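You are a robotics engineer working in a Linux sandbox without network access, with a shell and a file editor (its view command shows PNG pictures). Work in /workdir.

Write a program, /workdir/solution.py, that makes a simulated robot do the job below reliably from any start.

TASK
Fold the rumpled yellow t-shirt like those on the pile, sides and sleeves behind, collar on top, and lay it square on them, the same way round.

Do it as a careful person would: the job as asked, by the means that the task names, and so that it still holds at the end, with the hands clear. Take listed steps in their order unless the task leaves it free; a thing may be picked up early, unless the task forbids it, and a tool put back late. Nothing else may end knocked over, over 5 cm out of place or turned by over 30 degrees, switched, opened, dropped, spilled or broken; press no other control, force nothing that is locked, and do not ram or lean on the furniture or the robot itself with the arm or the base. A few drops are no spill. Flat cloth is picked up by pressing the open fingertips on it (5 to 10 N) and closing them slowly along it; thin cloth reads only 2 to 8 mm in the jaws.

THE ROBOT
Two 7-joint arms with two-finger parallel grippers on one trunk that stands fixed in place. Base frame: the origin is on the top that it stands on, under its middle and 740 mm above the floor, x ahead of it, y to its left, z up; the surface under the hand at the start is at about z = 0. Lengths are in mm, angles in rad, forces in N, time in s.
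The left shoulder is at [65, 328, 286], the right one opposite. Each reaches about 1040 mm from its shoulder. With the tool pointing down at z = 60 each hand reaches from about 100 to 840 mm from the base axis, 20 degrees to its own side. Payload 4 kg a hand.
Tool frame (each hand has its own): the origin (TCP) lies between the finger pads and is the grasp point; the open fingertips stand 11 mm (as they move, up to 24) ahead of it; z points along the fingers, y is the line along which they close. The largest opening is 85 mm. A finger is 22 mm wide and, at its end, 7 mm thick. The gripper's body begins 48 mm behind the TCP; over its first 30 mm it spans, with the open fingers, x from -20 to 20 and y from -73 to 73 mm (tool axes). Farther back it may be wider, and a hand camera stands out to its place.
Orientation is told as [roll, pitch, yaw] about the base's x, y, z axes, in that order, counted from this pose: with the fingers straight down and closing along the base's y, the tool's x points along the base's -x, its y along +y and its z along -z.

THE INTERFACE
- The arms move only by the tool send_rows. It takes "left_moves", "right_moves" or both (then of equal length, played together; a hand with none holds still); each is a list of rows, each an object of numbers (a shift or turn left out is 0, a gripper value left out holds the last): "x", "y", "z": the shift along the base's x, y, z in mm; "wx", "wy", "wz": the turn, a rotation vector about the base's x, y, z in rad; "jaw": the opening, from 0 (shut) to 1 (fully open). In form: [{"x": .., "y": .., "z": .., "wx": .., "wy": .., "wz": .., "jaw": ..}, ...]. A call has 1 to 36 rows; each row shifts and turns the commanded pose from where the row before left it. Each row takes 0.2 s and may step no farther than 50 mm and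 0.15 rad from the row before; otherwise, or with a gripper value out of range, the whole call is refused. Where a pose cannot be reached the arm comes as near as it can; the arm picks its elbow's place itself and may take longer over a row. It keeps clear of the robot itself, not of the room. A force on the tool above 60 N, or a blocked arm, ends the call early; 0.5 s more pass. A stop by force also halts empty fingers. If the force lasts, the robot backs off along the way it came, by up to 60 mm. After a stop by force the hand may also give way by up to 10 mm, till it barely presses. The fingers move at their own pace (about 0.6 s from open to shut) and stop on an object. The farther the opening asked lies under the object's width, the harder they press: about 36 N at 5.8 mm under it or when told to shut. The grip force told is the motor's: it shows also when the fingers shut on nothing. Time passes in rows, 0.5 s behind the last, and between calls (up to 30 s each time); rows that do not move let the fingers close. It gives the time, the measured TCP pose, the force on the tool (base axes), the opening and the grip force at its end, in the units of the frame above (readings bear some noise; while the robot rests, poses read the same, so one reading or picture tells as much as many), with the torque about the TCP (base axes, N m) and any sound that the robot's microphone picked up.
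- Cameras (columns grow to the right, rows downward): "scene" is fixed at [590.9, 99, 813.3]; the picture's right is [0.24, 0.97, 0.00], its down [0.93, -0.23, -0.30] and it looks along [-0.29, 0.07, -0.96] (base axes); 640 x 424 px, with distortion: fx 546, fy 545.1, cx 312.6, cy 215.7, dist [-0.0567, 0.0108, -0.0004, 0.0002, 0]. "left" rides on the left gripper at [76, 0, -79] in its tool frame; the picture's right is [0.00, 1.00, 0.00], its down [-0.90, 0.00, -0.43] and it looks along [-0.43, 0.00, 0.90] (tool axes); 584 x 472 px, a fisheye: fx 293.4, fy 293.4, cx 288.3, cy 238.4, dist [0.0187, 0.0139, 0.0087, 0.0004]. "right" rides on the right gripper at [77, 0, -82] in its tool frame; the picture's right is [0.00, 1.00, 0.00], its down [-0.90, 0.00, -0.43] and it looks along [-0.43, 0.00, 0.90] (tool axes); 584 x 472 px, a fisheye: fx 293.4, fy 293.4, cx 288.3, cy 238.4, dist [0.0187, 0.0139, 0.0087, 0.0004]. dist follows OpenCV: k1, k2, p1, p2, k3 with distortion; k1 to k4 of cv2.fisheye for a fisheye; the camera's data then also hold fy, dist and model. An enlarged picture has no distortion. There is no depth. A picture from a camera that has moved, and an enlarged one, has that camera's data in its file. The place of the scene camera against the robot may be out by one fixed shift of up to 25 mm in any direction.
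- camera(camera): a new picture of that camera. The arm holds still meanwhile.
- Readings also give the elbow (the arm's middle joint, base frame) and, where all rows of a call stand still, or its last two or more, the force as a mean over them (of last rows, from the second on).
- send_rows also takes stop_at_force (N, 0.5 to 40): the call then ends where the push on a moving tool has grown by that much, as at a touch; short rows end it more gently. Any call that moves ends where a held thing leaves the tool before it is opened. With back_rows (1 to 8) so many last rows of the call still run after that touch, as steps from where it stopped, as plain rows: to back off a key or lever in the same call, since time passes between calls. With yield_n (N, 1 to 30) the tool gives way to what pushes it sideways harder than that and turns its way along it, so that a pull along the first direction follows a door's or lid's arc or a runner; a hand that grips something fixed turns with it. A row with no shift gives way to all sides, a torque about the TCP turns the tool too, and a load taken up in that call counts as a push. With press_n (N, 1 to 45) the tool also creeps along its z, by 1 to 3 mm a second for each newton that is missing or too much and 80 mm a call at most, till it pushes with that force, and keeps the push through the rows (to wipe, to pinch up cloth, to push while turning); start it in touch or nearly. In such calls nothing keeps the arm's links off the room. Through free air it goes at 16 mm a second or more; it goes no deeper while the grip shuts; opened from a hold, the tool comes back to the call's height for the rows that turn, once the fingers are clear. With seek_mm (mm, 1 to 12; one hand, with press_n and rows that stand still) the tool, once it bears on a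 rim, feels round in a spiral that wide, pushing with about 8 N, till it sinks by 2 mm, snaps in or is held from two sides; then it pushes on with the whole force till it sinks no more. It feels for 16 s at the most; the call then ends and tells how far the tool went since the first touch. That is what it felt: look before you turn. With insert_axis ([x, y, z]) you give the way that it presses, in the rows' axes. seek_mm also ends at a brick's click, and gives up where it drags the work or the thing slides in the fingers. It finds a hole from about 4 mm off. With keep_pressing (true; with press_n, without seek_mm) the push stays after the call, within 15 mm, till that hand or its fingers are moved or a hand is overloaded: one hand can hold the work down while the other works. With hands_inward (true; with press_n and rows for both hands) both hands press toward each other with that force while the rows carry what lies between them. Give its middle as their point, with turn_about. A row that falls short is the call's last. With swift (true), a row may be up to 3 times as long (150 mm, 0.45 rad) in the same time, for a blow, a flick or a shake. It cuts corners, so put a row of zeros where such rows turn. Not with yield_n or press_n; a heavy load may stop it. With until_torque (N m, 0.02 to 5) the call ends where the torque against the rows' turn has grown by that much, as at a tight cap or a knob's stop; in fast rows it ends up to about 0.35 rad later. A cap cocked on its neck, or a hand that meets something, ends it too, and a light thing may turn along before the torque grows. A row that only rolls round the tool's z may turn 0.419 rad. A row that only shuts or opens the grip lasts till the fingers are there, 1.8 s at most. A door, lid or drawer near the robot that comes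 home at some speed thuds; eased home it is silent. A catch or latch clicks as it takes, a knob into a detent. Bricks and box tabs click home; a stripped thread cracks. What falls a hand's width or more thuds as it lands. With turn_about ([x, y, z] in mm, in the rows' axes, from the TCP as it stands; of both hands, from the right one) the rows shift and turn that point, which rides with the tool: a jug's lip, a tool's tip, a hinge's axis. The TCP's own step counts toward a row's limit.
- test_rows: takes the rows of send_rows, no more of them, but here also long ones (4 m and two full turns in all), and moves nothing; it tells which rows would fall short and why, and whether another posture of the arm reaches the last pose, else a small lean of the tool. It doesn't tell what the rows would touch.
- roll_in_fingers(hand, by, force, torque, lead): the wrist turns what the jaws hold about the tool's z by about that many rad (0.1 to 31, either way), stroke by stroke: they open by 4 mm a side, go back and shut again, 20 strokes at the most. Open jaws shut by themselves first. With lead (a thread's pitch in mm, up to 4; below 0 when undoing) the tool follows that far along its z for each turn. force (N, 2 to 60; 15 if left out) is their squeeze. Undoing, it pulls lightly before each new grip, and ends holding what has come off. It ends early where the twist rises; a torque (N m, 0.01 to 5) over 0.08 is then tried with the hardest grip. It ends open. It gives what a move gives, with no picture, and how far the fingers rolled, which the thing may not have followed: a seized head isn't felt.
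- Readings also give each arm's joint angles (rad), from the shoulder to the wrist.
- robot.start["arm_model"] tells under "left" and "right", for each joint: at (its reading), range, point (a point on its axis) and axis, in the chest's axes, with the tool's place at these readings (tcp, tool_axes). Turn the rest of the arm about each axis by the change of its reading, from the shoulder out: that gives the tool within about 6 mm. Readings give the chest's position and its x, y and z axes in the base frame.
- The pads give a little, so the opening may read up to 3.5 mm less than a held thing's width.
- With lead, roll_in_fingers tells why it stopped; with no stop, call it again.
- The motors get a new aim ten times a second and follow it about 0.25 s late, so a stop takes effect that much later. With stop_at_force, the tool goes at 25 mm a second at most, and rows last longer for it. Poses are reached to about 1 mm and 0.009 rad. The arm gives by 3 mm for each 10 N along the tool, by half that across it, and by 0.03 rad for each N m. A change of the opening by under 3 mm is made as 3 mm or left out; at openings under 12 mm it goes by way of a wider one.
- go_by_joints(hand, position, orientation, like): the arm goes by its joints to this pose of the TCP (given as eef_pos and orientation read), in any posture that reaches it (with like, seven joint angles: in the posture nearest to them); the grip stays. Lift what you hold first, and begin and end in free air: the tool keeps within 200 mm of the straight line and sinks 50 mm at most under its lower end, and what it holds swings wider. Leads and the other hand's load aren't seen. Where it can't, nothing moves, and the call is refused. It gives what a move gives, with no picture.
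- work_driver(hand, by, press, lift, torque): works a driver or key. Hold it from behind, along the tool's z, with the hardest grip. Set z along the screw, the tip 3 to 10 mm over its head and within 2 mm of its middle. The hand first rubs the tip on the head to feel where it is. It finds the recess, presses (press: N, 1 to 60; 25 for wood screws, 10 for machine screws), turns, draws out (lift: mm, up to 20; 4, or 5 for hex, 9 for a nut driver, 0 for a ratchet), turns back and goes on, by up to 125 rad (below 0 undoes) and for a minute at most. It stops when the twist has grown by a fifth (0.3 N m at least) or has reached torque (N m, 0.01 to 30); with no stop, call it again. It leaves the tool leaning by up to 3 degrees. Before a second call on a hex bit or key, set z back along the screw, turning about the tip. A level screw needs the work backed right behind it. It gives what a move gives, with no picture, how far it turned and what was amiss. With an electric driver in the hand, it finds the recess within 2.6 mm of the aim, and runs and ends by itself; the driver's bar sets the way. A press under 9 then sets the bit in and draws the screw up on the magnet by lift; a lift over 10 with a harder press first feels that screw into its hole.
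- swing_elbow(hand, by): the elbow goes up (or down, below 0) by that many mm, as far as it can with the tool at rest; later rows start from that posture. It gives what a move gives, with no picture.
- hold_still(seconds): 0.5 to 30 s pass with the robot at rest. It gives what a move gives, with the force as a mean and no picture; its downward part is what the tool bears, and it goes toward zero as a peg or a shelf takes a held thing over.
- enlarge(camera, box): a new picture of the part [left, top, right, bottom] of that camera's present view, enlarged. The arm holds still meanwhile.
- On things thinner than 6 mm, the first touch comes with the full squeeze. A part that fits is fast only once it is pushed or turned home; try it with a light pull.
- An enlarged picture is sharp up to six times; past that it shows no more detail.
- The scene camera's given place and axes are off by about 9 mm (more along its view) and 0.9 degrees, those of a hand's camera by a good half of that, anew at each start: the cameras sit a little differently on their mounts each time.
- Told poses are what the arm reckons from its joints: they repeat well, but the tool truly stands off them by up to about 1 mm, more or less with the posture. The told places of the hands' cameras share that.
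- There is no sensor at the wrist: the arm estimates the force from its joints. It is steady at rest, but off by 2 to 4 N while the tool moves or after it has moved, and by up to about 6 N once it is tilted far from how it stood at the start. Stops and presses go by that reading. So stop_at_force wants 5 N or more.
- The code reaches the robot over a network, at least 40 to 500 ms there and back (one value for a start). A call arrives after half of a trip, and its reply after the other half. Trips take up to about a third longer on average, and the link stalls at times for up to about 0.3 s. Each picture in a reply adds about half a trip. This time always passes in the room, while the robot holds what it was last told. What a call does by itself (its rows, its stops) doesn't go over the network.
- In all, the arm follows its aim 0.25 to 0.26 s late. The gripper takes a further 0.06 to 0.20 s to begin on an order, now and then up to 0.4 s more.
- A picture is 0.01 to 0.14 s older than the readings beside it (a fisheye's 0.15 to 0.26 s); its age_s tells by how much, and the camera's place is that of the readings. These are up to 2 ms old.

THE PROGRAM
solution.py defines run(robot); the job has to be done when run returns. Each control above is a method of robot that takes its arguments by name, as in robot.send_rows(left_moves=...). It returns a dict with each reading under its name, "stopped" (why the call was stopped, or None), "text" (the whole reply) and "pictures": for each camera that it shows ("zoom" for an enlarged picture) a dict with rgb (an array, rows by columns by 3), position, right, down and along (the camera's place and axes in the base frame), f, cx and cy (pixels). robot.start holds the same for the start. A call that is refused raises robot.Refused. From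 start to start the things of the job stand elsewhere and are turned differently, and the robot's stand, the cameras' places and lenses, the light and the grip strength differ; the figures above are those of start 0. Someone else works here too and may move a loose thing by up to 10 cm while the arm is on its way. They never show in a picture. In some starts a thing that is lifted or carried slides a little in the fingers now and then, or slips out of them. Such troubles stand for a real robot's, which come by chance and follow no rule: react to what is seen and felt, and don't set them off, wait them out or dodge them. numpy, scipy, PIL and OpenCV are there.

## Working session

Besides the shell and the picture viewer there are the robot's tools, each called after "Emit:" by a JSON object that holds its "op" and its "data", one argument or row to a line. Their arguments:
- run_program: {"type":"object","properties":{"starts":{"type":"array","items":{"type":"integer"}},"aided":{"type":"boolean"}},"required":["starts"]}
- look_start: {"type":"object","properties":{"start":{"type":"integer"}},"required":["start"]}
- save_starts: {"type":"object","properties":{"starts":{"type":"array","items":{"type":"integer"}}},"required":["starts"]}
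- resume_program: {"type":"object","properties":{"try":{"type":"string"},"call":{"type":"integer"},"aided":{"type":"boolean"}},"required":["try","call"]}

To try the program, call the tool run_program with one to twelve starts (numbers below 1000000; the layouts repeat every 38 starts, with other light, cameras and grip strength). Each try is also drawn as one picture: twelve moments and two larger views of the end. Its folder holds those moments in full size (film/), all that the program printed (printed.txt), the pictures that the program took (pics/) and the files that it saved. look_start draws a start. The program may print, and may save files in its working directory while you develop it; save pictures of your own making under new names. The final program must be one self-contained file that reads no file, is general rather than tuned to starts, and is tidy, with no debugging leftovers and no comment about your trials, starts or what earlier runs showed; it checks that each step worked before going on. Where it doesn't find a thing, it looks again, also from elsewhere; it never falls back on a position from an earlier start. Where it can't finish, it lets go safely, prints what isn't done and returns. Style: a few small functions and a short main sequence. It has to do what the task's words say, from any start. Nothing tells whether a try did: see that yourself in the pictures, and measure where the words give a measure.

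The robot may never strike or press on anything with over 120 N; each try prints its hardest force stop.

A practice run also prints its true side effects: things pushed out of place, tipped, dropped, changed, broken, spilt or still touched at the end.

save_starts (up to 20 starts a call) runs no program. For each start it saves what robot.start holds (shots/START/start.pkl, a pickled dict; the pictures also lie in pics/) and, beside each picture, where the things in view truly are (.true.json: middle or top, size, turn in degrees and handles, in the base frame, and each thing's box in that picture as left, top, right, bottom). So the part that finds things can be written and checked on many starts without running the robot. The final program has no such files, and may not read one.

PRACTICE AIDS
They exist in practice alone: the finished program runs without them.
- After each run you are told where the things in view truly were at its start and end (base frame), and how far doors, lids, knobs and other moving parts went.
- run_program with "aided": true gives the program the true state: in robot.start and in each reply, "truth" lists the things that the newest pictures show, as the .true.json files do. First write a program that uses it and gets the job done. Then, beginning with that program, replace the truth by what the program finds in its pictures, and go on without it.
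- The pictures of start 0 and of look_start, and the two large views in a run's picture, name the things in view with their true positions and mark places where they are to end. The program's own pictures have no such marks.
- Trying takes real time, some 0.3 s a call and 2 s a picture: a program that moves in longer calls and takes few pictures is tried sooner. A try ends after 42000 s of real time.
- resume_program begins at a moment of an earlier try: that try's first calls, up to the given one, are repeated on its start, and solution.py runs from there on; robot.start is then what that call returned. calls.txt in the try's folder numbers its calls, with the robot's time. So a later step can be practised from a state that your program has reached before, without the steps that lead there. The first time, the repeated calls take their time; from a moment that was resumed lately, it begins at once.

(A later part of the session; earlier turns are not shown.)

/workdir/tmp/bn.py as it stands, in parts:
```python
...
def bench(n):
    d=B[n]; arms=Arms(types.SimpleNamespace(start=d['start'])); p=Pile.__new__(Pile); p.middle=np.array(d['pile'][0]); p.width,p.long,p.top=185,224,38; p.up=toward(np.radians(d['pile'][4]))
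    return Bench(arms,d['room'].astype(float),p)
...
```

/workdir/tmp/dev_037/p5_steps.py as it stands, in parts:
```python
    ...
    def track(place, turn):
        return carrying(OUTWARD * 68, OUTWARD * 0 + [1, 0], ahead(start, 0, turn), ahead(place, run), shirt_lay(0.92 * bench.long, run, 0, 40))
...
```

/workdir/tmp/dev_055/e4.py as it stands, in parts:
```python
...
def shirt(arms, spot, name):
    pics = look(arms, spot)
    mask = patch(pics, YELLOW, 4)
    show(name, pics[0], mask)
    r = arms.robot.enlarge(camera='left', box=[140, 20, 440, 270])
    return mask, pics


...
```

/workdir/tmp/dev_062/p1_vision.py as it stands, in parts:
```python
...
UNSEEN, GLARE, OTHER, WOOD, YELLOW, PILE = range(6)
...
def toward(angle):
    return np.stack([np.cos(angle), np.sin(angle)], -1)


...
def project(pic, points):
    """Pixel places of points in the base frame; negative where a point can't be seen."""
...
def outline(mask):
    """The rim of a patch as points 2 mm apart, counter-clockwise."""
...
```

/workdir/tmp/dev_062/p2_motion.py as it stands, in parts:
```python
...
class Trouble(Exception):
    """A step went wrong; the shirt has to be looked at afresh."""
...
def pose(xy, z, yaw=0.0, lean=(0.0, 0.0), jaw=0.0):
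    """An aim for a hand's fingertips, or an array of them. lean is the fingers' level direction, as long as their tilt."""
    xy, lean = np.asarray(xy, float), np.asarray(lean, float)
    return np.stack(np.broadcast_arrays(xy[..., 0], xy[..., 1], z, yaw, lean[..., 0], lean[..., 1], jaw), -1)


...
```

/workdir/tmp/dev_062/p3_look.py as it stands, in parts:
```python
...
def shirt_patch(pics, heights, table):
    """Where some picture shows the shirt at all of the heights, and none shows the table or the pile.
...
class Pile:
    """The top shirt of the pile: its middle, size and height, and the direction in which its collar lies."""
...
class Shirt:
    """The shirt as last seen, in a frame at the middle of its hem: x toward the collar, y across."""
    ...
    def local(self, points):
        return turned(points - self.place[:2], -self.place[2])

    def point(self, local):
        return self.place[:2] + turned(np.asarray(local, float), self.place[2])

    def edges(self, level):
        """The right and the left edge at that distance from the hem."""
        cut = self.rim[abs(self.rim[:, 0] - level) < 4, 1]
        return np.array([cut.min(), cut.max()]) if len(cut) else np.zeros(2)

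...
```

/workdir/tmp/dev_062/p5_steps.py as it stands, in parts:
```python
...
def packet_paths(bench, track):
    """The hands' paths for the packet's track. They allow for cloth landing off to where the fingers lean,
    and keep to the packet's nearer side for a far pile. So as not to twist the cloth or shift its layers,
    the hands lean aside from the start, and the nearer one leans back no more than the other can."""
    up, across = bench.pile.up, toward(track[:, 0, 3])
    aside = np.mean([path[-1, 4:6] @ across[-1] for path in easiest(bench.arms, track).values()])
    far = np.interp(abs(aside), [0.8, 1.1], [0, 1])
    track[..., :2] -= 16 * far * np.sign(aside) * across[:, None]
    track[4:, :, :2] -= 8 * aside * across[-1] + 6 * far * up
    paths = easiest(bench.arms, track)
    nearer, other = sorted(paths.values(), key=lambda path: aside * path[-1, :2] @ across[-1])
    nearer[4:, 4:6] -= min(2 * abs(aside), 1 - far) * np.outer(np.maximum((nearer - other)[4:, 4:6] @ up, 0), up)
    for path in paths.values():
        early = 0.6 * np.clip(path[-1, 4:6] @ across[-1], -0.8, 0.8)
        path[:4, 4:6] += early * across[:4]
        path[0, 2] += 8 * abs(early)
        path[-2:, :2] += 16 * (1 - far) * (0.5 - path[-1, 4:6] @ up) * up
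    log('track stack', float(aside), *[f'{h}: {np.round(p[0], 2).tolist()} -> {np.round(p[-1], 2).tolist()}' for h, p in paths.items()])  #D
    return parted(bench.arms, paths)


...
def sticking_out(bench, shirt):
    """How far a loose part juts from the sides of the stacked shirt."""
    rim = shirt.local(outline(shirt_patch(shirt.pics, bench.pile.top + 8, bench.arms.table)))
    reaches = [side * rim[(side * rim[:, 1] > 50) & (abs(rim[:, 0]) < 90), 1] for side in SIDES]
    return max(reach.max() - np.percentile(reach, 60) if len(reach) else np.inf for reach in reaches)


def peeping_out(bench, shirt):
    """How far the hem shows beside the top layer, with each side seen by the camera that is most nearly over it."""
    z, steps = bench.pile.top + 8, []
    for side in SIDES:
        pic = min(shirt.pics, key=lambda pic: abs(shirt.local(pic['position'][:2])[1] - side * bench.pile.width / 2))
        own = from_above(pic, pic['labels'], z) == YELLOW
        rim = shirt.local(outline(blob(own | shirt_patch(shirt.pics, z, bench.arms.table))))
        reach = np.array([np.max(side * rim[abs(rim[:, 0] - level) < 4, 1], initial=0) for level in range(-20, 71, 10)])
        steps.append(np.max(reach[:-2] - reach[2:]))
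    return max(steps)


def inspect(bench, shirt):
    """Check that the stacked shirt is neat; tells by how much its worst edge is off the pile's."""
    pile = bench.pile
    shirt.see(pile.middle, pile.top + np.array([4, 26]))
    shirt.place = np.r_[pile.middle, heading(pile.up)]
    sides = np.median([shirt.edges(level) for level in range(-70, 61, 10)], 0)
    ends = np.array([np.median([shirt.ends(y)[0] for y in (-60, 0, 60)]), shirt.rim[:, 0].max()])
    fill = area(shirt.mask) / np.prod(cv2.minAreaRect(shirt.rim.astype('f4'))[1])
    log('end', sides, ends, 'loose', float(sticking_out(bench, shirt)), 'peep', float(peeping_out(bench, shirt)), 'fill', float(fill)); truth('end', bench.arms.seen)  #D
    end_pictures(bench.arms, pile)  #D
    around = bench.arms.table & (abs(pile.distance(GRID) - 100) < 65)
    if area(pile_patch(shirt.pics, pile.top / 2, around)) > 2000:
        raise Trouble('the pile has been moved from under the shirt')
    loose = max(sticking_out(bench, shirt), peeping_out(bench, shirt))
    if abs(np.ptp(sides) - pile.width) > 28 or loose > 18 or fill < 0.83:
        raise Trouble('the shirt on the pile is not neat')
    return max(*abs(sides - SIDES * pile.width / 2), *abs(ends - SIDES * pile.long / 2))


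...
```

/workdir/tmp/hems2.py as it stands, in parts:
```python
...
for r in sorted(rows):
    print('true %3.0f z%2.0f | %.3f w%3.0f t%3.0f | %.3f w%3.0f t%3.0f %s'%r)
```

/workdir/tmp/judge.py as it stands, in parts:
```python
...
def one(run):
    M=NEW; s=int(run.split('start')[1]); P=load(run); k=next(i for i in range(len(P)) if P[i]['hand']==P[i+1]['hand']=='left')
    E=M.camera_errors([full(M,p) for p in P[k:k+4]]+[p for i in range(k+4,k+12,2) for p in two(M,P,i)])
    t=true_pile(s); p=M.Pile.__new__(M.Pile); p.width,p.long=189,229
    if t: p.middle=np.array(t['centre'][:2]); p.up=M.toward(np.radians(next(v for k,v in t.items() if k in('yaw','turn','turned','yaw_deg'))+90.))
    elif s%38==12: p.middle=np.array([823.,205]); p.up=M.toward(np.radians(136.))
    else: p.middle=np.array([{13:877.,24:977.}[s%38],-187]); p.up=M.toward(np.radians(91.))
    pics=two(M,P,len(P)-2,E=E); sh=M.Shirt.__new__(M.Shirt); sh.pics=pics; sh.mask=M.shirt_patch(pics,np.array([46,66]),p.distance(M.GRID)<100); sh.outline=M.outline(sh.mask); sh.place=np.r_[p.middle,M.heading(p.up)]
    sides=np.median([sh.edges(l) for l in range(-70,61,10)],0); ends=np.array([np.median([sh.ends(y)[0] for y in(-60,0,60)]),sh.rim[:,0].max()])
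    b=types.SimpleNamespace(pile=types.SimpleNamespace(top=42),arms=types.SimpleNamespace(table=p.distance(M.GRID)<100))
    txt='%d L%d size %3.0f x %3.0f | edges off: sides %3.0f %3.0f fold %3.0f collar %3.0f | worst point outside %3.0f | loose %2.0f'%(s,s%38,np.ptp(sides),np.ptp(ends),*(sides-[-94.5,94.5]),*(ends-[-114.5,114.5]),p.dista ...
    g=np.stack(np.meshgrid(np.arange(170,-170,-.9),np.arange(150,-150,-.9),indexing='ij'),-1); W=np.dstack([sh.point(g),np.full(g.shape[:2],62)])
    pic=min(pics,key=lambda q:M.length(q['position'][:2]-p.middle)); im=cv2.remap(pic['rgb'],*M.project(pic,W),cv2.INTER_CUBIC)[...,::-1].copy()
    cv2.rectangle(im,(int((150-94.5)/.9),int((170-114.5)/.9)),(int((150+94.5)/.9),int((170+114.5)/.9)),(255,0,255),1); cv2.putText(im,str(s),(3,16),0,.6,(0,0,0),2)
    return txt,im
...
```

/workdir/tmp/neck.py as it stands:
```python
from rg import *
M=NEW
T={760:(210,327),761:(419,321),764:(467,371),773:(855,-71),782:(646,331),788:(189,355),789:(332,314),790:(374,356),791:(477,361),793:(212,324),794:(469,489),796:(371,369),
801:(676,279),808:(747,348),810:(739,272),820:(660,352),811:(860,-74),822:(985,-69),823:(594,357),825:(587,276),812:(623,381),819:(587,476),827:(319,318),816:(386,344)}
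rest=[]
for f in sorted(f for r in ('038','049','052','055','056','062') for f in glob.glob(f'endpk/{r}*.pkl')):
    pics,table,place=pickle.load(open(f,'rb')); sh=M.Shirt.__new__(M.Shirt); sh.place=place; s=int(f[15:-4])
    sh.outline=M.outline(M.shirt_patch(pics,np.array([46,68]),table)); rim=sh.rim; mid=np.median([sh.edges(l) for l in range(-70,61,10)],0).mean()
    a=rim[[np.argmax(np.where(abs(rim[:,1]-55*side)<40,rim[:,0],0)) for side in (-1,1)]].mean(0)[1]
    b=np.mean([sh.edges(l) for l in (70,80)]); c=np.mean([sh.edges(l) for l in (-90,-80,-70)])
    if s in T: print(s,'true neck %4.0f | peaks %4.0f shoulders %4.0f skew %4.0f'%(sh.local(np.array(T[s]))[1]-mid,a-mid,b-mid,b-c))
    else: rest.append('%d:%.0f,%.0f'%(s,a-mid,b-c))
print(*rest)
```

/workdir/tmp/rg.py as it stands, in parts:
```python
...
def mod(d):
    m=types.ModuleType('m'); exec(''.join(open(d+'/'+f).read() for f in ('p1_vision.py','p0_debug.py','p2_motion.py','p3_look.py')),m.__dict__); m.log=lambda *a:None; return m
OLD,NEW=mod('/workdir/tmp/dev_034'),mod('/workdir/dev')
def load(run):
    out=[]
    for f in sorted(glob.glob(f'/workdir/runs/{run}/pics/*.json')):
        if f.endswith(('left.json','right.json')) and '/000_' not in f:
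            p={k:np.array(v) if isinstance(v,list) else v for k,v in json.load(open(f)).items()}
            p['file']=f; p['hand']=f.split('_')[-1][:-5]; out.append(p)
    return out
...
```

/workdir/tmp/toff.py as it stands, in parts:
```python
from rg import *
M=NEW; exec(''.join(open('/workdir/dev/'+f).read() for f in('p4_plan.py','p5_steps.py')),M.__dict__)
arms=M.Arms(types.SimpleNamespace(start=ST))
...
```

```bash
cd /workdir/dev; python3 - <<'E'
s=open('p5_steps.py').read()
def rep(a,b):
    global s; assert s.count(a)==1,a; s=s.replace(a,b)
rep('''def peeping_out(bench, shirt):
    """How far the hem shows beside the top layer, with each side seen by the camera that is most nearly over it."""''',
'''def peeping_out(bench, shirt):
    """How far the hem of the stacked shirt shows beside its top layer."""''')
rep("min(shirt.pics, key=lambda pic: abs(shirt.local(pic['position'][:2])[1] - side * bench.pile.width / 2))","shirt.view_over(side * bench.pile.width / 2)")
rep('''def inspect(bench, shirt):''','''def collar_middle(bench, shirt):
    """How far across lies the line about which the seams of the stacked shirt's collar mirror each other."""
    pic = shirt.view_over(0)
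    spots = shirt.point(np.dstack(np.mgrid[30:106, -100:101]))
    pixels = project(pic, pose(spots, bench.pile.top + 8)[..., :3])
    cloth = np.isin(cv2.remap(pic['labels'], *pixels, cv2.INTER_NEAREST), (GLARE, YELLOW))
    inside = ndimage.binary_erosion(cloth, iterations=5, border_value=1)
    grey = ndimage.gaussian_filter(cv2.remap(pic['rgb'].mean(-1, 'f4'), *pixels, cv2.INTER_LINEAR), 1)
    seams = inside * np.sqrt(ndimage.black_tophat(grey, 11))
    seams -= inside * seams.sum() / max(inside.sum(), 1)
    return np.argmax(sum(np.convolve(row, row, 'same') for row in seams)) / 2 - 50


def inspect(bench, shirt):''')
rep("""    loose = max(sticking_out(bench, shirt), peeping_out(bench, shirt))
    if abs(np.ptp(sides) - pile.width) > 28 or loose > 18 or fill < 0.83:
        raise Trouble('the shirt on the pile is not neat')
""","""    if abs(np.ptp(sides) - pile.width) > 28 or fill < 0.83 or abs(collar_middle(bench, shirt) - sides.mean()) > 25:
        raise Trouble('the shirt on the pile is out of shape')
    if sticking_out(bench, shirt) > 18 or peeping_out(bench, shirt) > 15:
        raise Trouble('a part of the shirt on the pile sticks out')
""")
rep("'peep',","'collar', float(collar_middle(bench, shirt) - sides.mean()), 'peep',")
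rep('''    for path in paths.values():
        early =''','''    drag = 28 * max(0.1 - max(nearer[-1, 4:6] @ up, other[-1, 4:6] @ up), 0)
    for path in paths.values():
        early =''')
rep('''        path[-2:, :2] += 16''','''        path[4:, :2] += drag * up
        path[-2:, :2] += 16''')
open('p5_steps.py','w').write(s)
s=open('p3_look.py').read()
rep('''    def edges(self, level):''','''    def view_over(self, across):
        """The picture taken most nearly over the line at that distance from the middle line."""
        return min(self.pics, key=lambda pic: abs(self.local(pic['position'][:2])[1] - across))

    def edges(self, level):''')
open('p3_look.py','w').write(s)
E
sed -n '/^def packet_paths/,/^def lay_packet/p' p5_steps.py; cd ../tmp; cat > insp.py <<'E'
from rg import *
M=NEW; exec(''.join(open('/workdir/dev/'+f).read() for f in('p4_plan.py','p5_steps.py')),M.__dict__); M.end_pictures=lambda *a:0; M.truth=lambda *a:0
s=open('neck.py').read(); exec(s[s.index('T={'):s.index('rest=')]); rest=[]
for f in sorted(f for r in sys.argv[1:] for f in glob.glob(f'endpk/{r}*.pkl')):
    pics,table,place=pickle.load(open(f,'rb')); sh=M.Shirt.__new__(M.Shirt); s=int(f[15:-4]); sh.pics=pics; sh.see=lambda *a:0
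    sh.mask=M.shirt_patch(pics,np.array([44,66]),table); sh.outline=M.outline(sh.mask)
    p=M.Pile.__new__(M.Pile); p.middle=place[:2]; p.width,p.long,p.top=187,228,40; p.up=M.toward(place[2]); L=[]; M.log=lambda *a:L.append(a)
    b=types.SimpleNamespace(pile=p,arms=types.SimpleNamespace(table=table,seen={}))
    try: r='ok %.0f'%M.inspect(b,sh)
    except M.Trouble as w: r='REDO '+str(w)
    c=L[-1][6]
    if s in T or 'REDO' in r: print(f[6:-4],'collar %3.0f'%c,'true %3.0f'%(sh.local(np.array(T[s]))[1]-L[-1][1].mean()) if s in T else '','loose %.0f peep %.0f'%(L[-1][4],L[-1][8]),r)
    else: rest.append('%d:%.0f,%.0f'%(s,c,L[-1][8]))
print(*rest)
E
python3 insp.py 038 049 052 055 056 062
```

```text
def packet_paths(bench, track):
    """The hands' paths for the packet's track. They allow for cloth landing off to where the fingers lean,
    and keep to the packet's nearer side for a far pile. So as not to twist the cloth or shift its layers,
    the hands lean aside from the start, and the nearer one leans back no more than the other can."""
    up, across = bench.pile.up, toward(track[:, 0, 3])
    aside = np.mean([path[-1, 4:6] @ across[-1] for path in easiest(bench.arms, track).values()])
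    far = np.interp(abs(aside), [0.8, 1.1], [0, 1])
    track[..., :2] -= 16 * far * np.sign(aside) * across[:, None]
    track[4:, :, :2] -= 8 * aside * across[-1] + 6 * far * up
    paths = easiest(bench.arms, track)
    nearer, other = sorted(paths.values(), key=lambda path: aside * path[-1, :2] @ across[-1])
    nearer[4:, 4:6] -= min(2 * abs(aside), 1 - far) * np.outer(np.maximum((nearer - other)[4:, 4:6] @ up, 0), up)
    drag = 28 * max(0.1 - max(nearer[-1, 4:6] @ up, other[-1, 4:6] @ up), 0)
    for path in paths.values():
        early = 0.6 * np.clip(path[-1, 4:6] @ across[-1], -0.8, 0.8)
        path[:4, 4:6] += early * across[:4]
        path[0, 2] += 8 * abs(early)
        path[4:, :2] += drag * up
        path[-2:, :2] += 16 * (1 - far) * (0.5 - path[-1, 4:6] @ up) * up
    log('track stack', float(aside), *[f'{h}: {np.round(p[0], 2).tolist()} -> {np.round(p[-1], 2).tolist()}' for h, p in paths.items()])  #D
    return parted(bench.arms, paths)


def lay_packet(bench, paths):
049_start1050 collar -22  loose 11 peep 21 REDO a part of the shirt on the pile sticks out
049_start434 collar -46  loose 3 peep 8 REDO the shirt on the pile is out of shape
052_start580 collar  12  loose 5 peep 20 REDO a part of the shirt on the pile sticks out
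052_start582 collar -14  loose 3 peep 20 REDO a part of the shirt on the pile sticks out
055_start611 collar   8  loose 8 peep 16 REDO a part of the shirt on the pile sticks out
055_start626 collar -49  loose 17 peep 3 REDO the shirt on the pile is out of shape
055_start648 collar  28  loose 12 peep 2 REDO the shirt on the pile is out of shape
056_start760 collar   4 true  -4 loose 4 peep 7 ok 4
056_start761 collar   2 true  -1 loose 7 peep 7 ok 11
056_start764 collar  10 true  -2 loose 7 peep 8 ok 10
056_start773 collar  16 true  13 loose 4 peep 8 ok 11
056_start782 collar  25 true  24 loose 8 peep 27 REDO the shirt on the pile is out of shape
056_start788 collar  11 true   4 loose 7 peep 7 ok 5
056_start789 collar  11 true  -3 loose 8 peep 8 ok 23
056_start790 collar  22 true  13 loose 5 peep 11 ok 7
056_start791 collar  18 true   9 loose 8 peep 10 ok 12
056_start793 collar   1 true  -4 loose 6 peep 11 ok 5
056_start794 collar -15 true -19 loose 4 peep 12 ok 9
056_start796 collar  12 true   6 loose 7 peep 3 ok 5
062_start801 collar  -1 true  -6 loose 3 peep 2 ok 16
062_start808 collar   2 true   1 loose 4 peep 3 ok 16
062_start810 collar   8 true   5 loose 5 peep 7 ok 21
062_start811 collar  20 true  15 loose 11 peep 8 ok 7
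062_start812 collar -36 true -30 loose 4 peep 12 REDO the shirt on the pile is out of shape
062_start816 collar   7 true   3 loose 10 peep 8 ok 10
062_start819 collar  24 true  17 loose 9 peep 14 ok 8
062_start820 collar   5 true   6 loose 6 peep 2 ok 6
062_start822 collar   7 true -10 loose 9 peep 5 ok 8
062_start823 collar   7 true   4 loose 8 peep 5 ok 8
062_start825 collar   9 true   4 loose 3 peep 2 ok 12
062_start827 collar  10 true   2 loose 7 peep 1 ok 8
412:1,7 413:12,14 414:10,13 415:10,2 416:12,2 417:-7,3 418:22,11 419:15,10 420:1,5 421:-5,4 422:11,6 423:7,2 1034:-6,8 1058:2,8 424:10,10 425:-6,6 427:12,9 429:-1,0 432:4,5 433:14,10 436:-5,1 545:11,5 435:10,6 437:4,6 438:-7,6 439:-11,2 441:2,8 443:9,13 444:0,2 583:-4,12 594:3,10 621:-11,14 610:18,5 613:7,2 622:9,7 628:13,1 635:15,12 640:-2,6 664:-2,2 666:7,4 704:13,3
```

```bash
cd /workdir; ls; cmp solution.py tmp/final_062.py && echo same; wc -l solution.py; diff -r dev tmp/dev_062 | head -150
```

```text
dev
pics
runs
shots
solution.py
start0
tmp
same
1245 solution.py
Only in dev: callno.py
Only in dev: e10.py
Only in dev: e11.py
Only in dev: e12.py
Only in dev: e2.py
Only in dev: e3.py
Only in dev: e4.py
Only in dev: e5.py
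Only in dev: e6.py
Only in dev: e7.py
Only in dev: e8.py
Only in dev: e9.py
Only in dev: ed.py
Only in dev: final.py
Only in dev: last.sh
Only in dev: lib0.py
Only in dev: mk.py
Only in dev: mont.py
Only in dev: old
diff -r dev/p3_look.py tmp/dev_062/p3_look.py
133,136d132
<     def view_over(self, across):
<         """The picture taken most nearly over the line at that distance from the middle line."""
<         return min(self.pics, key=lambda pic: abs(self.local(pic['position'][:2])[1] - across))
< 
diff -r dev/p5_steps.py tmp/dev_062/p5_steps.py
349d348
<     drag = 28 * max(0.1 - max(nearer[-1, 4:6] @ up, other[-1, 4:6] @ up), 0)
354d352
<         path[4:, :2] += drag * up
402c400
<     """How far the hem of the stacked shirt shows beside its top layer."""
---
>     """How far the hem shows beside the top layer, with each side seen by the camera that is most nearly over it."""
405c403
<         pic = shirt.view_over(side * bench.pile.width / 2)
---
>         pic = min(shirt.pics, key=lambda pic: abs(shirt.local(pic['position'][:2])[1] - side * bench.pile.width / 2))
413,425d410
< def collar_middle(bench, shirt):
<     """How far across lies the line about which the seams of the stacked shirt's collar mirror each other."""
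<     pic = shirt.view_over(0)
<     spots = shirt.point(np.dstack(np.mgrid[30:106, -100:101]))
<     pixels = project(pic, pose(spots, bench.pile.top + 8)[..., :3])
<     cloth = np.isin(cv2.remap(pic['labels'], *pixels, cv2.INTER_NEAREST), (GLARE, YELLOW))
<     inside = ndimage.binary_erosion(cloth, iterations=5, border_value=1)
<     grey = ndimage.gaussian_filter(cv2.remap(pic['rgb'].mean(-1, 'f4'), *pixels, cv2.INTER_LINEAR), 1)
<     seams = inside * np.sqrt(ndimage.black_tophat(grey, 11))
<     seams -= inside * seams.sum() / max(inside.sum(), 1)
<     return np.argmax(sum(np.convolve(row, row, 'same') for row in seams)) / 2 - 50
< 
< 
434c419
<     log('end', sides, ends, 'loose', float(sticking_out(bench, shirt)), 'collar', float(collar_middle(bench, shirt) - sides.mean()), 'peep', float(peeping_out(bench, shirt)), 'fill', float(fill)); truth('end', bench.arms.seen)  #D
---
>     log('end', sides, ends, 'loose', float(sticking_out(bench, shirt)), 'peep', float(peeping_out(bench, shirt)), 'fill', float(fill)); truth('end', bench.arms.seen)  #D
439,442c424,426
<     if abs(np.ptp(sides) - pile.width) > 28 or fill < 0.83 or abs(collar_middle(bench, shirt) - sides.mean()) > 25:
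<         raise Trouble('the shirt on the pile is out of shape')
<     if sticking_out(bench, shirt) > 18 or peeping_out(bench, shirt) > 15:
<         raise Trouble('a part of the shirt on the pile sticks out')
---
>     loose = max(sticking_out(bench, shirt), peeping_out(bench, shirt))
>     if abs(np.ptp(sides) - pile.width) > 28 or loose > 18 or fill < 0.83:
>         raise Trouble('the shirt on the pile is not neat')
Only in dev: rs.py
Only in dev: rs2.py
Only in dev: rs438.py
Only in dev: x2.py
Only in dev: x_far.py
```

```bash
cd /workdir/tmp; cat neck2.py; echo ------; cat insp.py
```

```text
from rg import *
M=NEW
T={760:(210,327),761:(419,321),764:(467,371),773:(855,-71),782:(646,331),788:(189,355),789:(332,314),790:(374,356),791:(477,361),793:(212,324),794:(469,489),796:(371,369),
801:(676,279),808:(747,348),810:(739,272),820:(660,352),811:(860,-74),822:(985,-69),823:(594,357),825:(587,276),812:(623,381),819:(587,476),827:(319,318),816:(386,344)}
rest=[]
for f in sorted(f for r in ('038','049','052','055','056','062') for f in glob.glob(f'endpk/{r}*.pkl')):
    pics,table,place=pickle.load(open(f,'rb')); sh=M.Shirt.__new__(M.Shirt); sh.place=place; s=int(f[15:-4])
    sh.outline=M.outline(M.shirt_patch(pics,np.array([46,68]),table)); rim=sh.rim; mid=np.median([sh.edges(l) for l in range(-70,61,10)],0).mean()
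    from scipy import ndimage as nd
    g=np.stack(np.meshgrid(np.arange(30.,106),np.arange(-100.,101),indexing='ij'),-1); W=np.dstack([sh.point(g),np.full(g.shape[:2],60)]); r=[]; tot=0
    for pic in pics:
        uv=M.project(pic,W); im=cv2.remap(pic['rgb'].mean(-1,'f4'),*uv,1); ins=nd.binary_erosion(np.isin(cv2.remap(pic['labels'],*uv,0),(M.YELLOW,M.GLARE)),iterations=5,border_value=1)
        im=nd.gaussian_filter(im,1); seams=np.sqrt(nd.black_tophat(im,11))*ins; seams=(seams-seams[ins].mean())*ins if ins.any() else seams
        c=sum(np.convolve(q,q) for q in seams)[100:301]; tot=tot+c; r.append(np.argmax(c)/2-50-mid)
    a=np.argmax(tot)/2-50-mid
    if s in T: print(s,'true neck %4.0f | both %4.0f | each %4.0f %4.0f'%(sh.local(np.array(T[s]))[1]-mid,a,*r))
    else: rest.append('%d:%.0f'%(s,a))
print(*rest)
------
from rg import *
M=NEW; exec(''.join(open('/workdir/dev/'+f).read() for f in('p4_plan.py','p5_steps.py')),M.__dict__); M.end_pictures=lambda *a:0; M.truth=lambda *a:0
s=open('neck.py').read(); exec(s[s.index('T={'):s.index('rest=')]); rest=[]
for f in sorted(f for r in sys.argv[1:] for f in glob.glob(f'endpk/{r}*.pkl')):
    pics,table,place=pickle.load(open(f,'rb')); sh=M.Shirt.__new__(M.Shirt); s=int(f[15:-4]); sh.pics=pics; sh.see=lambda *a:0
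    sh.mask=M.shirt_patch(pics,np.array([44,66]),table); sh.outline=M.outline(sh.mask)
    p=M.Pile.__new__(M.Pile); p.middle=place[:2]; p.width,p.long,p.top=187,228,40; p.up=M.toward(place[2]); L=[]; M.log=lambda *a:L.append(a)
    b=types.SimpleNamespace(pile=p,arms=types.SimpleNamespace(table=table,seen={}))
    try: r='ok %.0f'%M.inspect(b,sh)
    except M.Trouble as w: r='REDO '+str(w)
    c=L[-1][6]
    if s in T or 'REDO' in r: print(f[6:-4],'collar %3.0f'%c,'true %3.0f'%(sh.local(np.array(T[s]))[1]-L[-1][1].mean()) if s in T else '','loose %.0f peep %.0f'%(L[-1][4],L[-1][8]),r)
    else: rest.append('%d:%.0f,%.0f'%(s,c,L[-1][8]))
print(*rest)
```

```bash
cd /workdir; sed -n 325,500p dev/p5_steps.py; ls runs | tail -5
```

```text
    """Tuck in what sticks out at the packet's sides; a packet of even width may only have shifted."""
    edges = np.array([shirt.edges(level) for level in 0.75 * BODY])
    log('packet', shirt.place * [1, 1, 57.3], shirt.rim.min(0), shirt.rim.max(0), edges.T.round())  #D
    if np.ptp(edges, axis=1).max() < bench.pile.width + 22:
        shirt.align(0.75 * BODY, edges.mean(1))
    log('packet', shirt.place * [1, 1, 57.3], shirt.rim.min(0), shirt.rim.max(0), [shirt.ends(v).round().tolist() for v in (-70, 0, 70)])  #D
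    for side in SIDES:
        fold_side(bench, shirt, side, BODY / 2)
    if np.any(abs(np.ptp(shirt.rim, axis=0) - [bench.pile.long, bench.pile.width + 10]) > 35):
        raise Trouble('the shirt did not fold to the size of the pile')


def packet_paths(bench, track):
    """The hands' paths for the packet's track. They allow for cloth landing off to where the fingers lean,
    and keep to the packet's nearer side for a far pile. So as not to twist the cloth or shift its layers,
    the hands lean aside from the start, and the nearer one leans back no more than the other can."""
    up, across = bench.pile.up, toward(track[:, 0, 3])
    aside = np.mean([path[-1, 4:6] @ across[-1] for path in easiest(bench.arms, track).values()])
    far = np.interp(abs(aside), [0.8, 1.1], [0, 1])
    track[..., :2] -= 16 * far * np.sign(aside) * across[:, None]
    track[4:, :, :2] -= 8 * aside * across[-1] + 6 * far * up
    paths = easiest(bench.arms, track)
    nearer, other = sorted(paths.values(), key=lambda path: aside * path[-1, :2] @ across[-1])
    nearer[4:, 4:6] -= min(2 * abs(aside), 1 - far) * np.outer(np.maximum((nearer - other)[4:, 4:6] @ up, 0), up)
    drag = 28 * max(0.1 - max(nearer[-1, 4:6] @ up, other[-1, 4:6] @ up), 0)
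    for path in paths.values():
        early = 0.6 * np.clip(path[-1, 4:6] @ across[-1], -0.8, 0.8)
        path[:4, 4:6] += early * across[:4]
        path[0, 2] += 8 * abs(early)
        path[4:, :2] += drag * up
        path[-2:, :2] += 16 * (1 - far) * (0.5 - path[-1, 4:6] @ up) * up
    log('track stack', float(aside), *[f'{h}: {np.round(p[0], 2).tolist()} -> {np.round(p[-1], 2).tolist()}' for h, p in paths.items()])  #D
    return parted(bench.arms, paths)


def lay_packet(bench, paths):
    """Lay the held packet down. A hand that would lie too flat to stroke it lets go first, as far on as it gets."""
    arms, stroke = bench.arms, np.r_[-45 * bench.pile.up, 8]
    for hand, other in (HANDS, HANDS[::-1]):
        arm = arms.arm[hand]
        if length(arm.within_reach(paths[hand][-1] + pose(stroke[:2], stroke[2]))[4:6]) > MOST_TILT:
            fine = {h: np.vstack([path[:-3], np.linspace(path[-3], path[-2], 11), path[-1]]) for h, path in paths.items()}
            last = np.flatnonzero(arm.gets_to(fine[hand]))[-1]
            follow(arms, {h: path[:last + 1] for h, path in fine.items()}, step=30)
            let_go(arms, [hand])
            paths = {other: fine[other][last:]}
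            stroke[:2] += 25 * unit(fine[other][-1, :2] - fine[hand][-1, :2])
            break
    follow(arms, paths, step=30)
    let_go(arms, paths, stroke)


def stack(bench, shirt):
    """Take the packet by its fold and lay it face up on the pile."""
    bench.check_pile(shirt)
    on_pile = bench.pile.distance(shirt.middle) < 0
    across = np.arange(-60, 61, 15)
    slope, crease = np.polyfit(across, [shirt.ends(y)[0] for y in across], 1)
    long = bench.pile.long if on_pile else shirt.rim[:, 0].max() - crease
    right, left = np.median([shirt.edges(crease + share * long) for share in (0.15, 0.3, 0.45, 0.6, 0.75)], 0)
    start = np.r_[shirt.point([crease, (right + left) / 2]), shirt.place[2] - np.arctan(slope) / 2]
    paths = packet_paths(bench, bench.packet_track(start, (long, left - right), on_pile))
    log('carry', float(slope), long, left - right)  #D
    if not all(bench.arms.arm[hand].gets_to(path)[-1 if on_pile else -4] for hand, path in paths.items()):
        raise OutOfReach('it is folded, but the pile is too far off')
    pinch(bench, paths, ONWARD, jaw=0.5, thickness=3)
    lay_packet(bench, paths)


def sticking_out(bench, shirt):
    """How far a loose part juts from the sides of the stacked shirt."""
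    rim = shirt.local(outline(shirt_patch(shirt.pics, bench.pile.top + 8, bench.arms.table)))
    reaches = [side * rim[(side * rim[:, 1] > 50) & (abs(rim[:, 0]) < 90), 1] for side in SIDES]
    return max(reach.max() - np.percentile(reach, 60) if len(reach) else np.inf for reach in reaches)


def peeping_out(bench, shirt):
    """How far the hem of the stacked shirt shows beside its top layer."""
    z, steps = bench.pile.top + 8, []
    for side in SIDES:
        pic = shirt.view_over(side * bench.pile.width / 2)
        own = from_above(pic, pic['labels'], z) == YELLOW
        rim = shirt.local(outline(blob(own | shirt_patch(shirt.pics, z, bench.arms.table))))
        reach = np.array([np.max(side * rim[abs(rim[:, 0] - level) < 4, 1], initial=0) for level in range(-20, 71, 10)])
        steps.append(np.max(reach[:-2] - reach[2:]))
    return max(steps)


def collar_middle(bench, shirt):
    """How far across lies the line about which the seams of the stacked shirt's collar mirror each other."""
    pic = shirt.view_over(0)
    spots = shirt.point(np.dstack(np.mgrid[30:106, -100:101]))
    pixels = project(pic, pose(spots, bench.pile.top + 8)[..., :3])
    cloth = np.isin(cv2.remap(pic['labels'], *pixels, cv2.INTER_NEAREST), (GLARE, YELLOW))
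    inside = ndimage.binary_erosion(cloth, iterations=5, border_value=1)
    grey = ndimage.gaussian_filter(cv2.remap(pic['rgb'].mean(-1, 'f4'), *pixels, cv2.INTER_LINEAR), 1)
    seams = inside * np.sqrt(ndimage.black_tophat(grey, 11))
    seams -= inside * seams.sum() / max(inside.sum(), 1)
    return np.argmax(sum(np.convolve(row, row, 'same') for row in seams)) / 2 - 50


def inspect(bench, shirt):
    """Check that the stacked shirt is neat; tells by how much its worst edge is off the pile's."""
    pile = bench.pile
    shirt.see(pile.middle, pile.top + np.array([4, 26]))
    shirt.place = np.r_[pile.middle, heading(pile.up)]
    sides = np.median([shirt.edges(level) for level in range(-70, 61, 10)], 0)
    ends = np.array([np.median([shirt.ends(y)[0] for y in (-60, 0, 60)]), shirt.rim[:, 0].max()])
    fill = area(shirt.mask) / np.prod(cv2.minAreaRect(shirt.rim.astype('f4'))[1])
    log('end', sides, ends, 'loose', float(sticking_out(bench, shirt)), 'collar', float(collar_middle(bench, shirt) - sides.mean()), 'peep', float(peeping_out(bench, shirt)), 'fill', float(fill)); truth('end', bench.arms.seen)  #D
    end_pictures(bench.arms, pile)  #D
    around = bench.arms.table & (abs(pile.distance(GRID) - 100) < 65)
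    if area(pile_patch(shirt.pics, pile.top / 2, around)) > 2000:
        raise Trouble('the pile has been moved from under the shirt')
    if abs(np.ptp(sides) - pile.width) > 28 or fill < 0.83 or abs(collar_middle(bench, shirt) - sides.mean()) > 25:
        raise Trouble('the shirt on the pile is out of shape')
    if sticking_out(bench, shirt) > 18 or peeping_out(bench, shirt) > 15:
        raise Trouble('a part of the shirt on the pile sticks out')
    return max(*abs(sides - SIDES * pile.width / 2), *abs(ends - SIDES * pile.long / 2))


# ---------------------------------------------------------------- the job

ROUNDS = 3


def persist(step, bench, shirt):
    """Do a step; after a pinch that missed, look again and repeat it."""
    for _ in range(2):
        with suppress(Missed):
            return step(bench, shirt)
        log('MISSED')  #D
        let_go(bench.arms, HANDS)
        shirt.see(z=4 + bench.floor(shirt.middle))
    step(bench, shirt)


def fold_and_stack(bench, shirt):
    """The whole job, from however the shirt lies."""
    shirt.see()
    spread(bench, shirt)
    fold_sides(bench, shirt)
    persist(fold_half, bench, shirt)
    tidy(bench, shirt)
    for _ in range(3):
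        persist(stack, bench, shirt)
        if inspect(bench, shirt) < 24:
            return
    raise Trouble('the shirt does not lie square on the pile')


def survey(arms):
    """Find the shirt, the pile and the table's edges."""
    arms.camera_error = dict.fromkeys(HANDS, np.zeros(6))
    shirt = Shirt(arms)
    turned_pics = [pic for hand in HANDS for pic in look_turned(arms, hand, shirt.middle)]
    pics = [pic for spot in SURVEY for pic in look(arms, spot)]
    arms.camera_error = camera_errors(turned_pics + pics)
    pics = [corrected(pic, arms.camera_error[pic['hand']]) for pic in pics]
    room = table_room(pics, arms.posts)
    arms.table = room > 0
    seen = pile_patch(pics, 30, arms.table)
    bench = Bench(arms, room, Pile(arms, GRID[seen].mean(0) if seen.any() else SURVEY[0]))
    show_bench(bench, pics)  #D
    return bench, shirt


def run(robot):
    configure(robot)  #D
    if 'resume' in CFG: return resumed(robot)  #D
    arms = Arms(robot)
    arms.unwind()
    bench = None
    for _ in range(ROUNDS):
        try:
            if not bench:
062_start820
062_start822
062_start823
062_start825
062_start827
```

```bash
cd /workdir/tmp; time python3 neck2.py
```

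```text
760 true neck   -4 | both    1 | each    2    1
761 true neck   -1 | both    0 | each   -0    4
764 true neck   -3 | both    8 | each    7   22
773 true neck   12 | both   20 | each   21   40
782 true neck   23 | both   25 | each   26   23
788 true neck    4 | both    9 | each    8    9
789 true neck   -4 | both    5 | each    8    4
790 true neck   12 | both   19 | each   19   32
791 true neck    8 | both   15 | each   14   30
793 true neck   -4 | both   -1 | each   -1   -0
794 true neck  -20 | both  -16 | each  -17   -2
796 true neck    6 | both   11 | each   11   15
801 true neck   -7 | both    1 | each    0    4
808 true neck   -0 | both    5 | each    3    8
810 true neck    5 | both   10 | each   10   15
811 true neck   13 | both   25 | each   25   24
812 true neck  -31 | both  -34 | each  -34    2
816 true neck    3 | both   10 | each    8   11
819 true neck   15 | both   24 | each   24   -6
820 true neck    5 | both    5 | each    6   20
822 true neck  -12 | both   14 | each   15   -3
823 true neck    2 | both    7 | each    7   12
825 true neck    3 | both    9 | each    9   14
827 true neck    2 | both   13 | each    8   13
412:-0 413:12 414:10 415:9 416:12 417:-3 418:20 419:12 420:3 421:-5 422:9 423:9 1034:-6 1050:-6 1058:2 424:6 425:-9 427:10 429:3 432:5 433:14 434:8 436:-3 545:17 435:13 437:1 438:-5 439:-7 441:0 443:9 444:-1 580:13 582:-5 583:2 594:12 621:-3 610:19 611:8 613:10 622:10 626:0 628:14 635:15 640:-2 648:28 664:-0 666:8 704:13
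real	0m12.388s
user	0m10.753s
sys	0m1.955s
```

```bash
cd /workdir/dev; cp ../tmp/dev_062/p3_look.py p3_look.py; python3 - <<'E'
s=open('p5_steps.py').read()
a=s.index('def collar_middle'); b=s.index('def inspect')
s=s[:a]+'''def collar_middle(bench, shirt):
    """How far across lies the line about which the seams of the stacked shirt's collar mirror each other."""
    spots = pose(shirt.point(np.dstack(np.mgrid[30:106, -100:101])), bench.pile.top + 8)[..., :3]
    match = 0
    for pic in shirt.pics:
        pixels = project(pic, spots)
        cloth = np.isin(cv2.remap(pic['labels'], *pixels, cv2.INTER_NEAREST), (GLARE, YELLOW))
        inside = ndimage.binary_erosion(cloth, iterations=5, border_value=1)
        grey = ndimage.gaussian_filter(cv2.remap(pic['rgb'].mean(-1, 'f4'), *pixels, cv2.INTER_LINEAR), 1)
        seams = inside * np.sqrt(ndimage.black_tophat(grey, 11))
        seams -= inside * seams.sum() / max(inside.sum(), 1)
        match += sum(np.convolve(row, row, 'same') for row in seams)
    return np.argmax(match) / 2 - 50


'''+s[b:]
s=s.replace('''"""How far the hem of the stacked shirt shows beside its top layer."""''','''"""How far the hem shows beside the top layer, with each side seen by the camera that is most nearly over it."""''')
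s=s.replace("pic = shirt.view_over(side * bench.pile.width / 2)","pic = min(shirt.pics, key=lambda pic: abs(shirt.local(pic['position'][:2])[1] - side * bench.pile.width / 2))")
s=s.replace("- sides.mean()) > 25:","- sides.mean()) > 27:")
s=s.replace('''    """The hands' paths for the packet's track. They allow for cloth landing off to where the fingers lean,
    and keep to the packet's nearer side for a far pile.''','''    """The hands' paths for the packet's track. They allow for cloth landing off its place when the fingers lean,
    and keep to the packet's nearer side for a far pile.''')
open('p5_steps.py','w').write(s)
E
cd ../tmp; python3 insp.py 038 049 052 055 056 062
```

```text
038_start418 collar  32  loose 2 peep 11 REDO the shirt on the pile is out of shape
049_start1050 collar -23  loose 11 peep 21 REDO a part of the shirt on the pile sticks out
052_start580 collar  12  loose 5 peep 20 REDO a part of the shirt on the pile sticks out
052_start582 collar -15  loose 3 peep 20 REDO a part of the shirt on the pile sticks out
055_start611 collar   8  loose 8 peep 16 REDO a part of the shirt on the pile sticks out
055_start648 collar  28  loose 12 peep 2 REDO the shirt on the pile is out of shape
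056_start760 collar  -3 true  -4 loose 4 peep 7 ok 4
056_start761 collar   3 true  -1 loose 7 peep 7 ok 11
056_start764 collar  15 true  -2 loose 7 peep 8 ok 10
056_start773 collar  15 true  13 loose 4 peep 8 ok 11
056_start782 collar  25 true  24 loose 8 peep 27 REDO a part of the shirt on the pile sticks out
056_start788 collar   5 true   4 loose 7 peep 7 ok 5
056_start789 collar  12 true  -3 loose 8 peep 8 ok 23
056_start790 collar  23 true  13 loose 5 peep 11 ok 7
056_start791 collar  19 true   9 loose 8 peep 10 ok 12
056_start793 collar   2 true  -4 loose 6 peep 11 ok 5
056_start794 collar -14 true -19 loose 4 peep 12 ok 9
056_start796 collar  13 true   6 loose 7 peep 3 ok 5
062_start801 collar  -1 true  -6 loose 3 peep 2 ok 16
062_start808 collar   0 true   1 loose 4 peep 3 ok 16
062_start810 collar   7 true   5 loose 5 peep 7 ok 21
062_start811 collar  20 true  15 loose 11 peep 8 ok 7
062_start812 collar -11 true -30 loose 4 peep 12 ok 5
062_start816 collar   7 true   3 loose 10 peep 8 ok 10
062_start819 collar  23 true  17 loose 9 peep 14 ok 8
062_start820 collar   6 true   6 loose 6 peep 2 ok 6
062_start822 collar   7 true -10 loose 9 peep 5 ok 8
062_start823 collar   7 true   4 loose 8 peep 5 ok 8
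062_start825 collar   8 true   4 loose 3 peep 2 ok 12
062_start827 collar   6 true   2 loose 7 peep 1 ok 8
412:12,7 413:10,14 414:11,13 415:11,2 416:18,2 417:-7,3 419:16,10 420:1,5 421:-5,4 422:12,6 423:7,2 1034:1,8 1058:2,8 424:9,10 425:-5,6 427:13,9 429:-1,0 432:3,5 433:10,10 434:1,8 436:-5,1 545:11,5 435:8,6 437:-2,6 438:-8,6 439:-11,2 441:1,8 443:8,13 444:7,2 583:-4,12 594:5,10 621:-11,14 610:18,5 613:7,2 622:8,7 626:-5,3 628:12,1 635:15,12 640:-2,6 664:-3,2 666:7,4 704:12,3
```

```bash
cd /workdir/dev; sed -i 's/np.mgrid\[30:106, -100:101\])), bench.pile.top + 8)/np.mgrid[30:106, -100:101])), bench.pile.top + 20)/' p5_steps.py; cd ../tmp; python3 insp.py 038 049 052 055 056 062; grep -h -m1 -i "^.*pile" ../runs/062_start*/printed.txt | head -12; grep -n "self.top" ../dev/p3_look.py; ls ../runs/062_start812; tail -30 ../runs/062_start812/printed.txt
```

```text
049_start1050 collar  -4  loose 11 peep 21 REDO a part of the shirt on the pile sticks out
052_start580 collar  14  loose 5 peep 20 REDO a part of the shirt on the pile sticks out
052_start582 collar  -4  loose 3 peep 20 REDO a part of the shirt on the pile sticks out
055_start611 collar   9  loose 8 peep 16 REDO a part of the shirt on the pile sticks out
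055_start648 collar  29  loose 12 peep 2 REDO the shirt on the pile is out of shape
056_start760 collar   1 true  -4 loose 4 peep 7 ok 4
056_start761 collar   0 true  -1 loose 7 peep 7 ok 11
056_start764 collar   9 true  -2 loose 7 peep 8 ok 10
056_start773 collar  22 true  13 loose 4 peep 8 ok 11
056_start782 collar  26 true  24 loose 8 peep 27 REDO a part of the shirt on the pile sticks out
056_start788 collar  10 true   4 loose 7 peep 7 ok 5
056_start789 collar   6 true  -3 loose 8 peep 8 ok 23
056_start790 collar  20 true  13 loose 5 peep 11 ok 7
056_start791 collar  16 true   9 loose 8 peep 10 ok 12
056_start793 collar  -1 true  -4 loose 6 peep 11 ok 5
056_start794 collar -15 true -19 loose 4 peep 12 ok 9
056_start796 collar  12 true   6 loose 7 peep 3 ok 5
062_start801 collar   2 true  -6 loose 3 peep 2 ok 16
062_start808 collar   6 true   1 loose 4 peep 3 ok 16
062_start810 collar  10 true   5 loose 5 peep 7 ok 21
062_start811 collar  27 true  15 loose 11 peep 8 ok 7
062_start812 collar -33 true -30 loose 4 peep 12 REDO the shirt on the pile is out of shape
062_start816 collar  11 true   3 loose 10 peep 8 ok 10
062_start819 collar  26 true  17 loose 9 peep 14 ok 8
062_start820 collar   6 true   6 loose 6 peep 2 ok 6
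062_start822 collar  16 true -10 loose 9 peep 5 ok 8
062_start823 collar   9 true   4 loose 8 peep 5 ok 8
062_start825 collar  10 true   4 loose 3 peep 2 ok 12
062_start827 collar  13 true   2 loose 7 peep 1 ok 8
412:1,7 413:12,14 414:10,13 415:9,2 416:12,2 417:-2,3 418:20,11 419:13,10 420:4,5 421:-4,4 422:10,6 423:10,2 1034:-6,8 1058:3,8 424:7,10 425:-8,6 427:11,9 429:4,0 432:7,5 433:14,10 434:9,8 436:-2,1 545:18,5 435:13,6 437:1,6 438:-5,6 439:-5,2 441:1,8 443:10,13 444:0,2 583:3,12 594:14,10 621:-2,14 610:20,5 613:11,2 622:11,7 626:1,3 628:15,1 635:16,12 640:-1,6 664:0,2 666:8,4 704:14,3
103:        self.top = heights[best] + 8
104:        log('pile', self.middle, self.width, self.long, self.top, np.degrees(heading(self.up)))  #D
calls.txt
film
film.png
pics
printed.txt
solution.py
```

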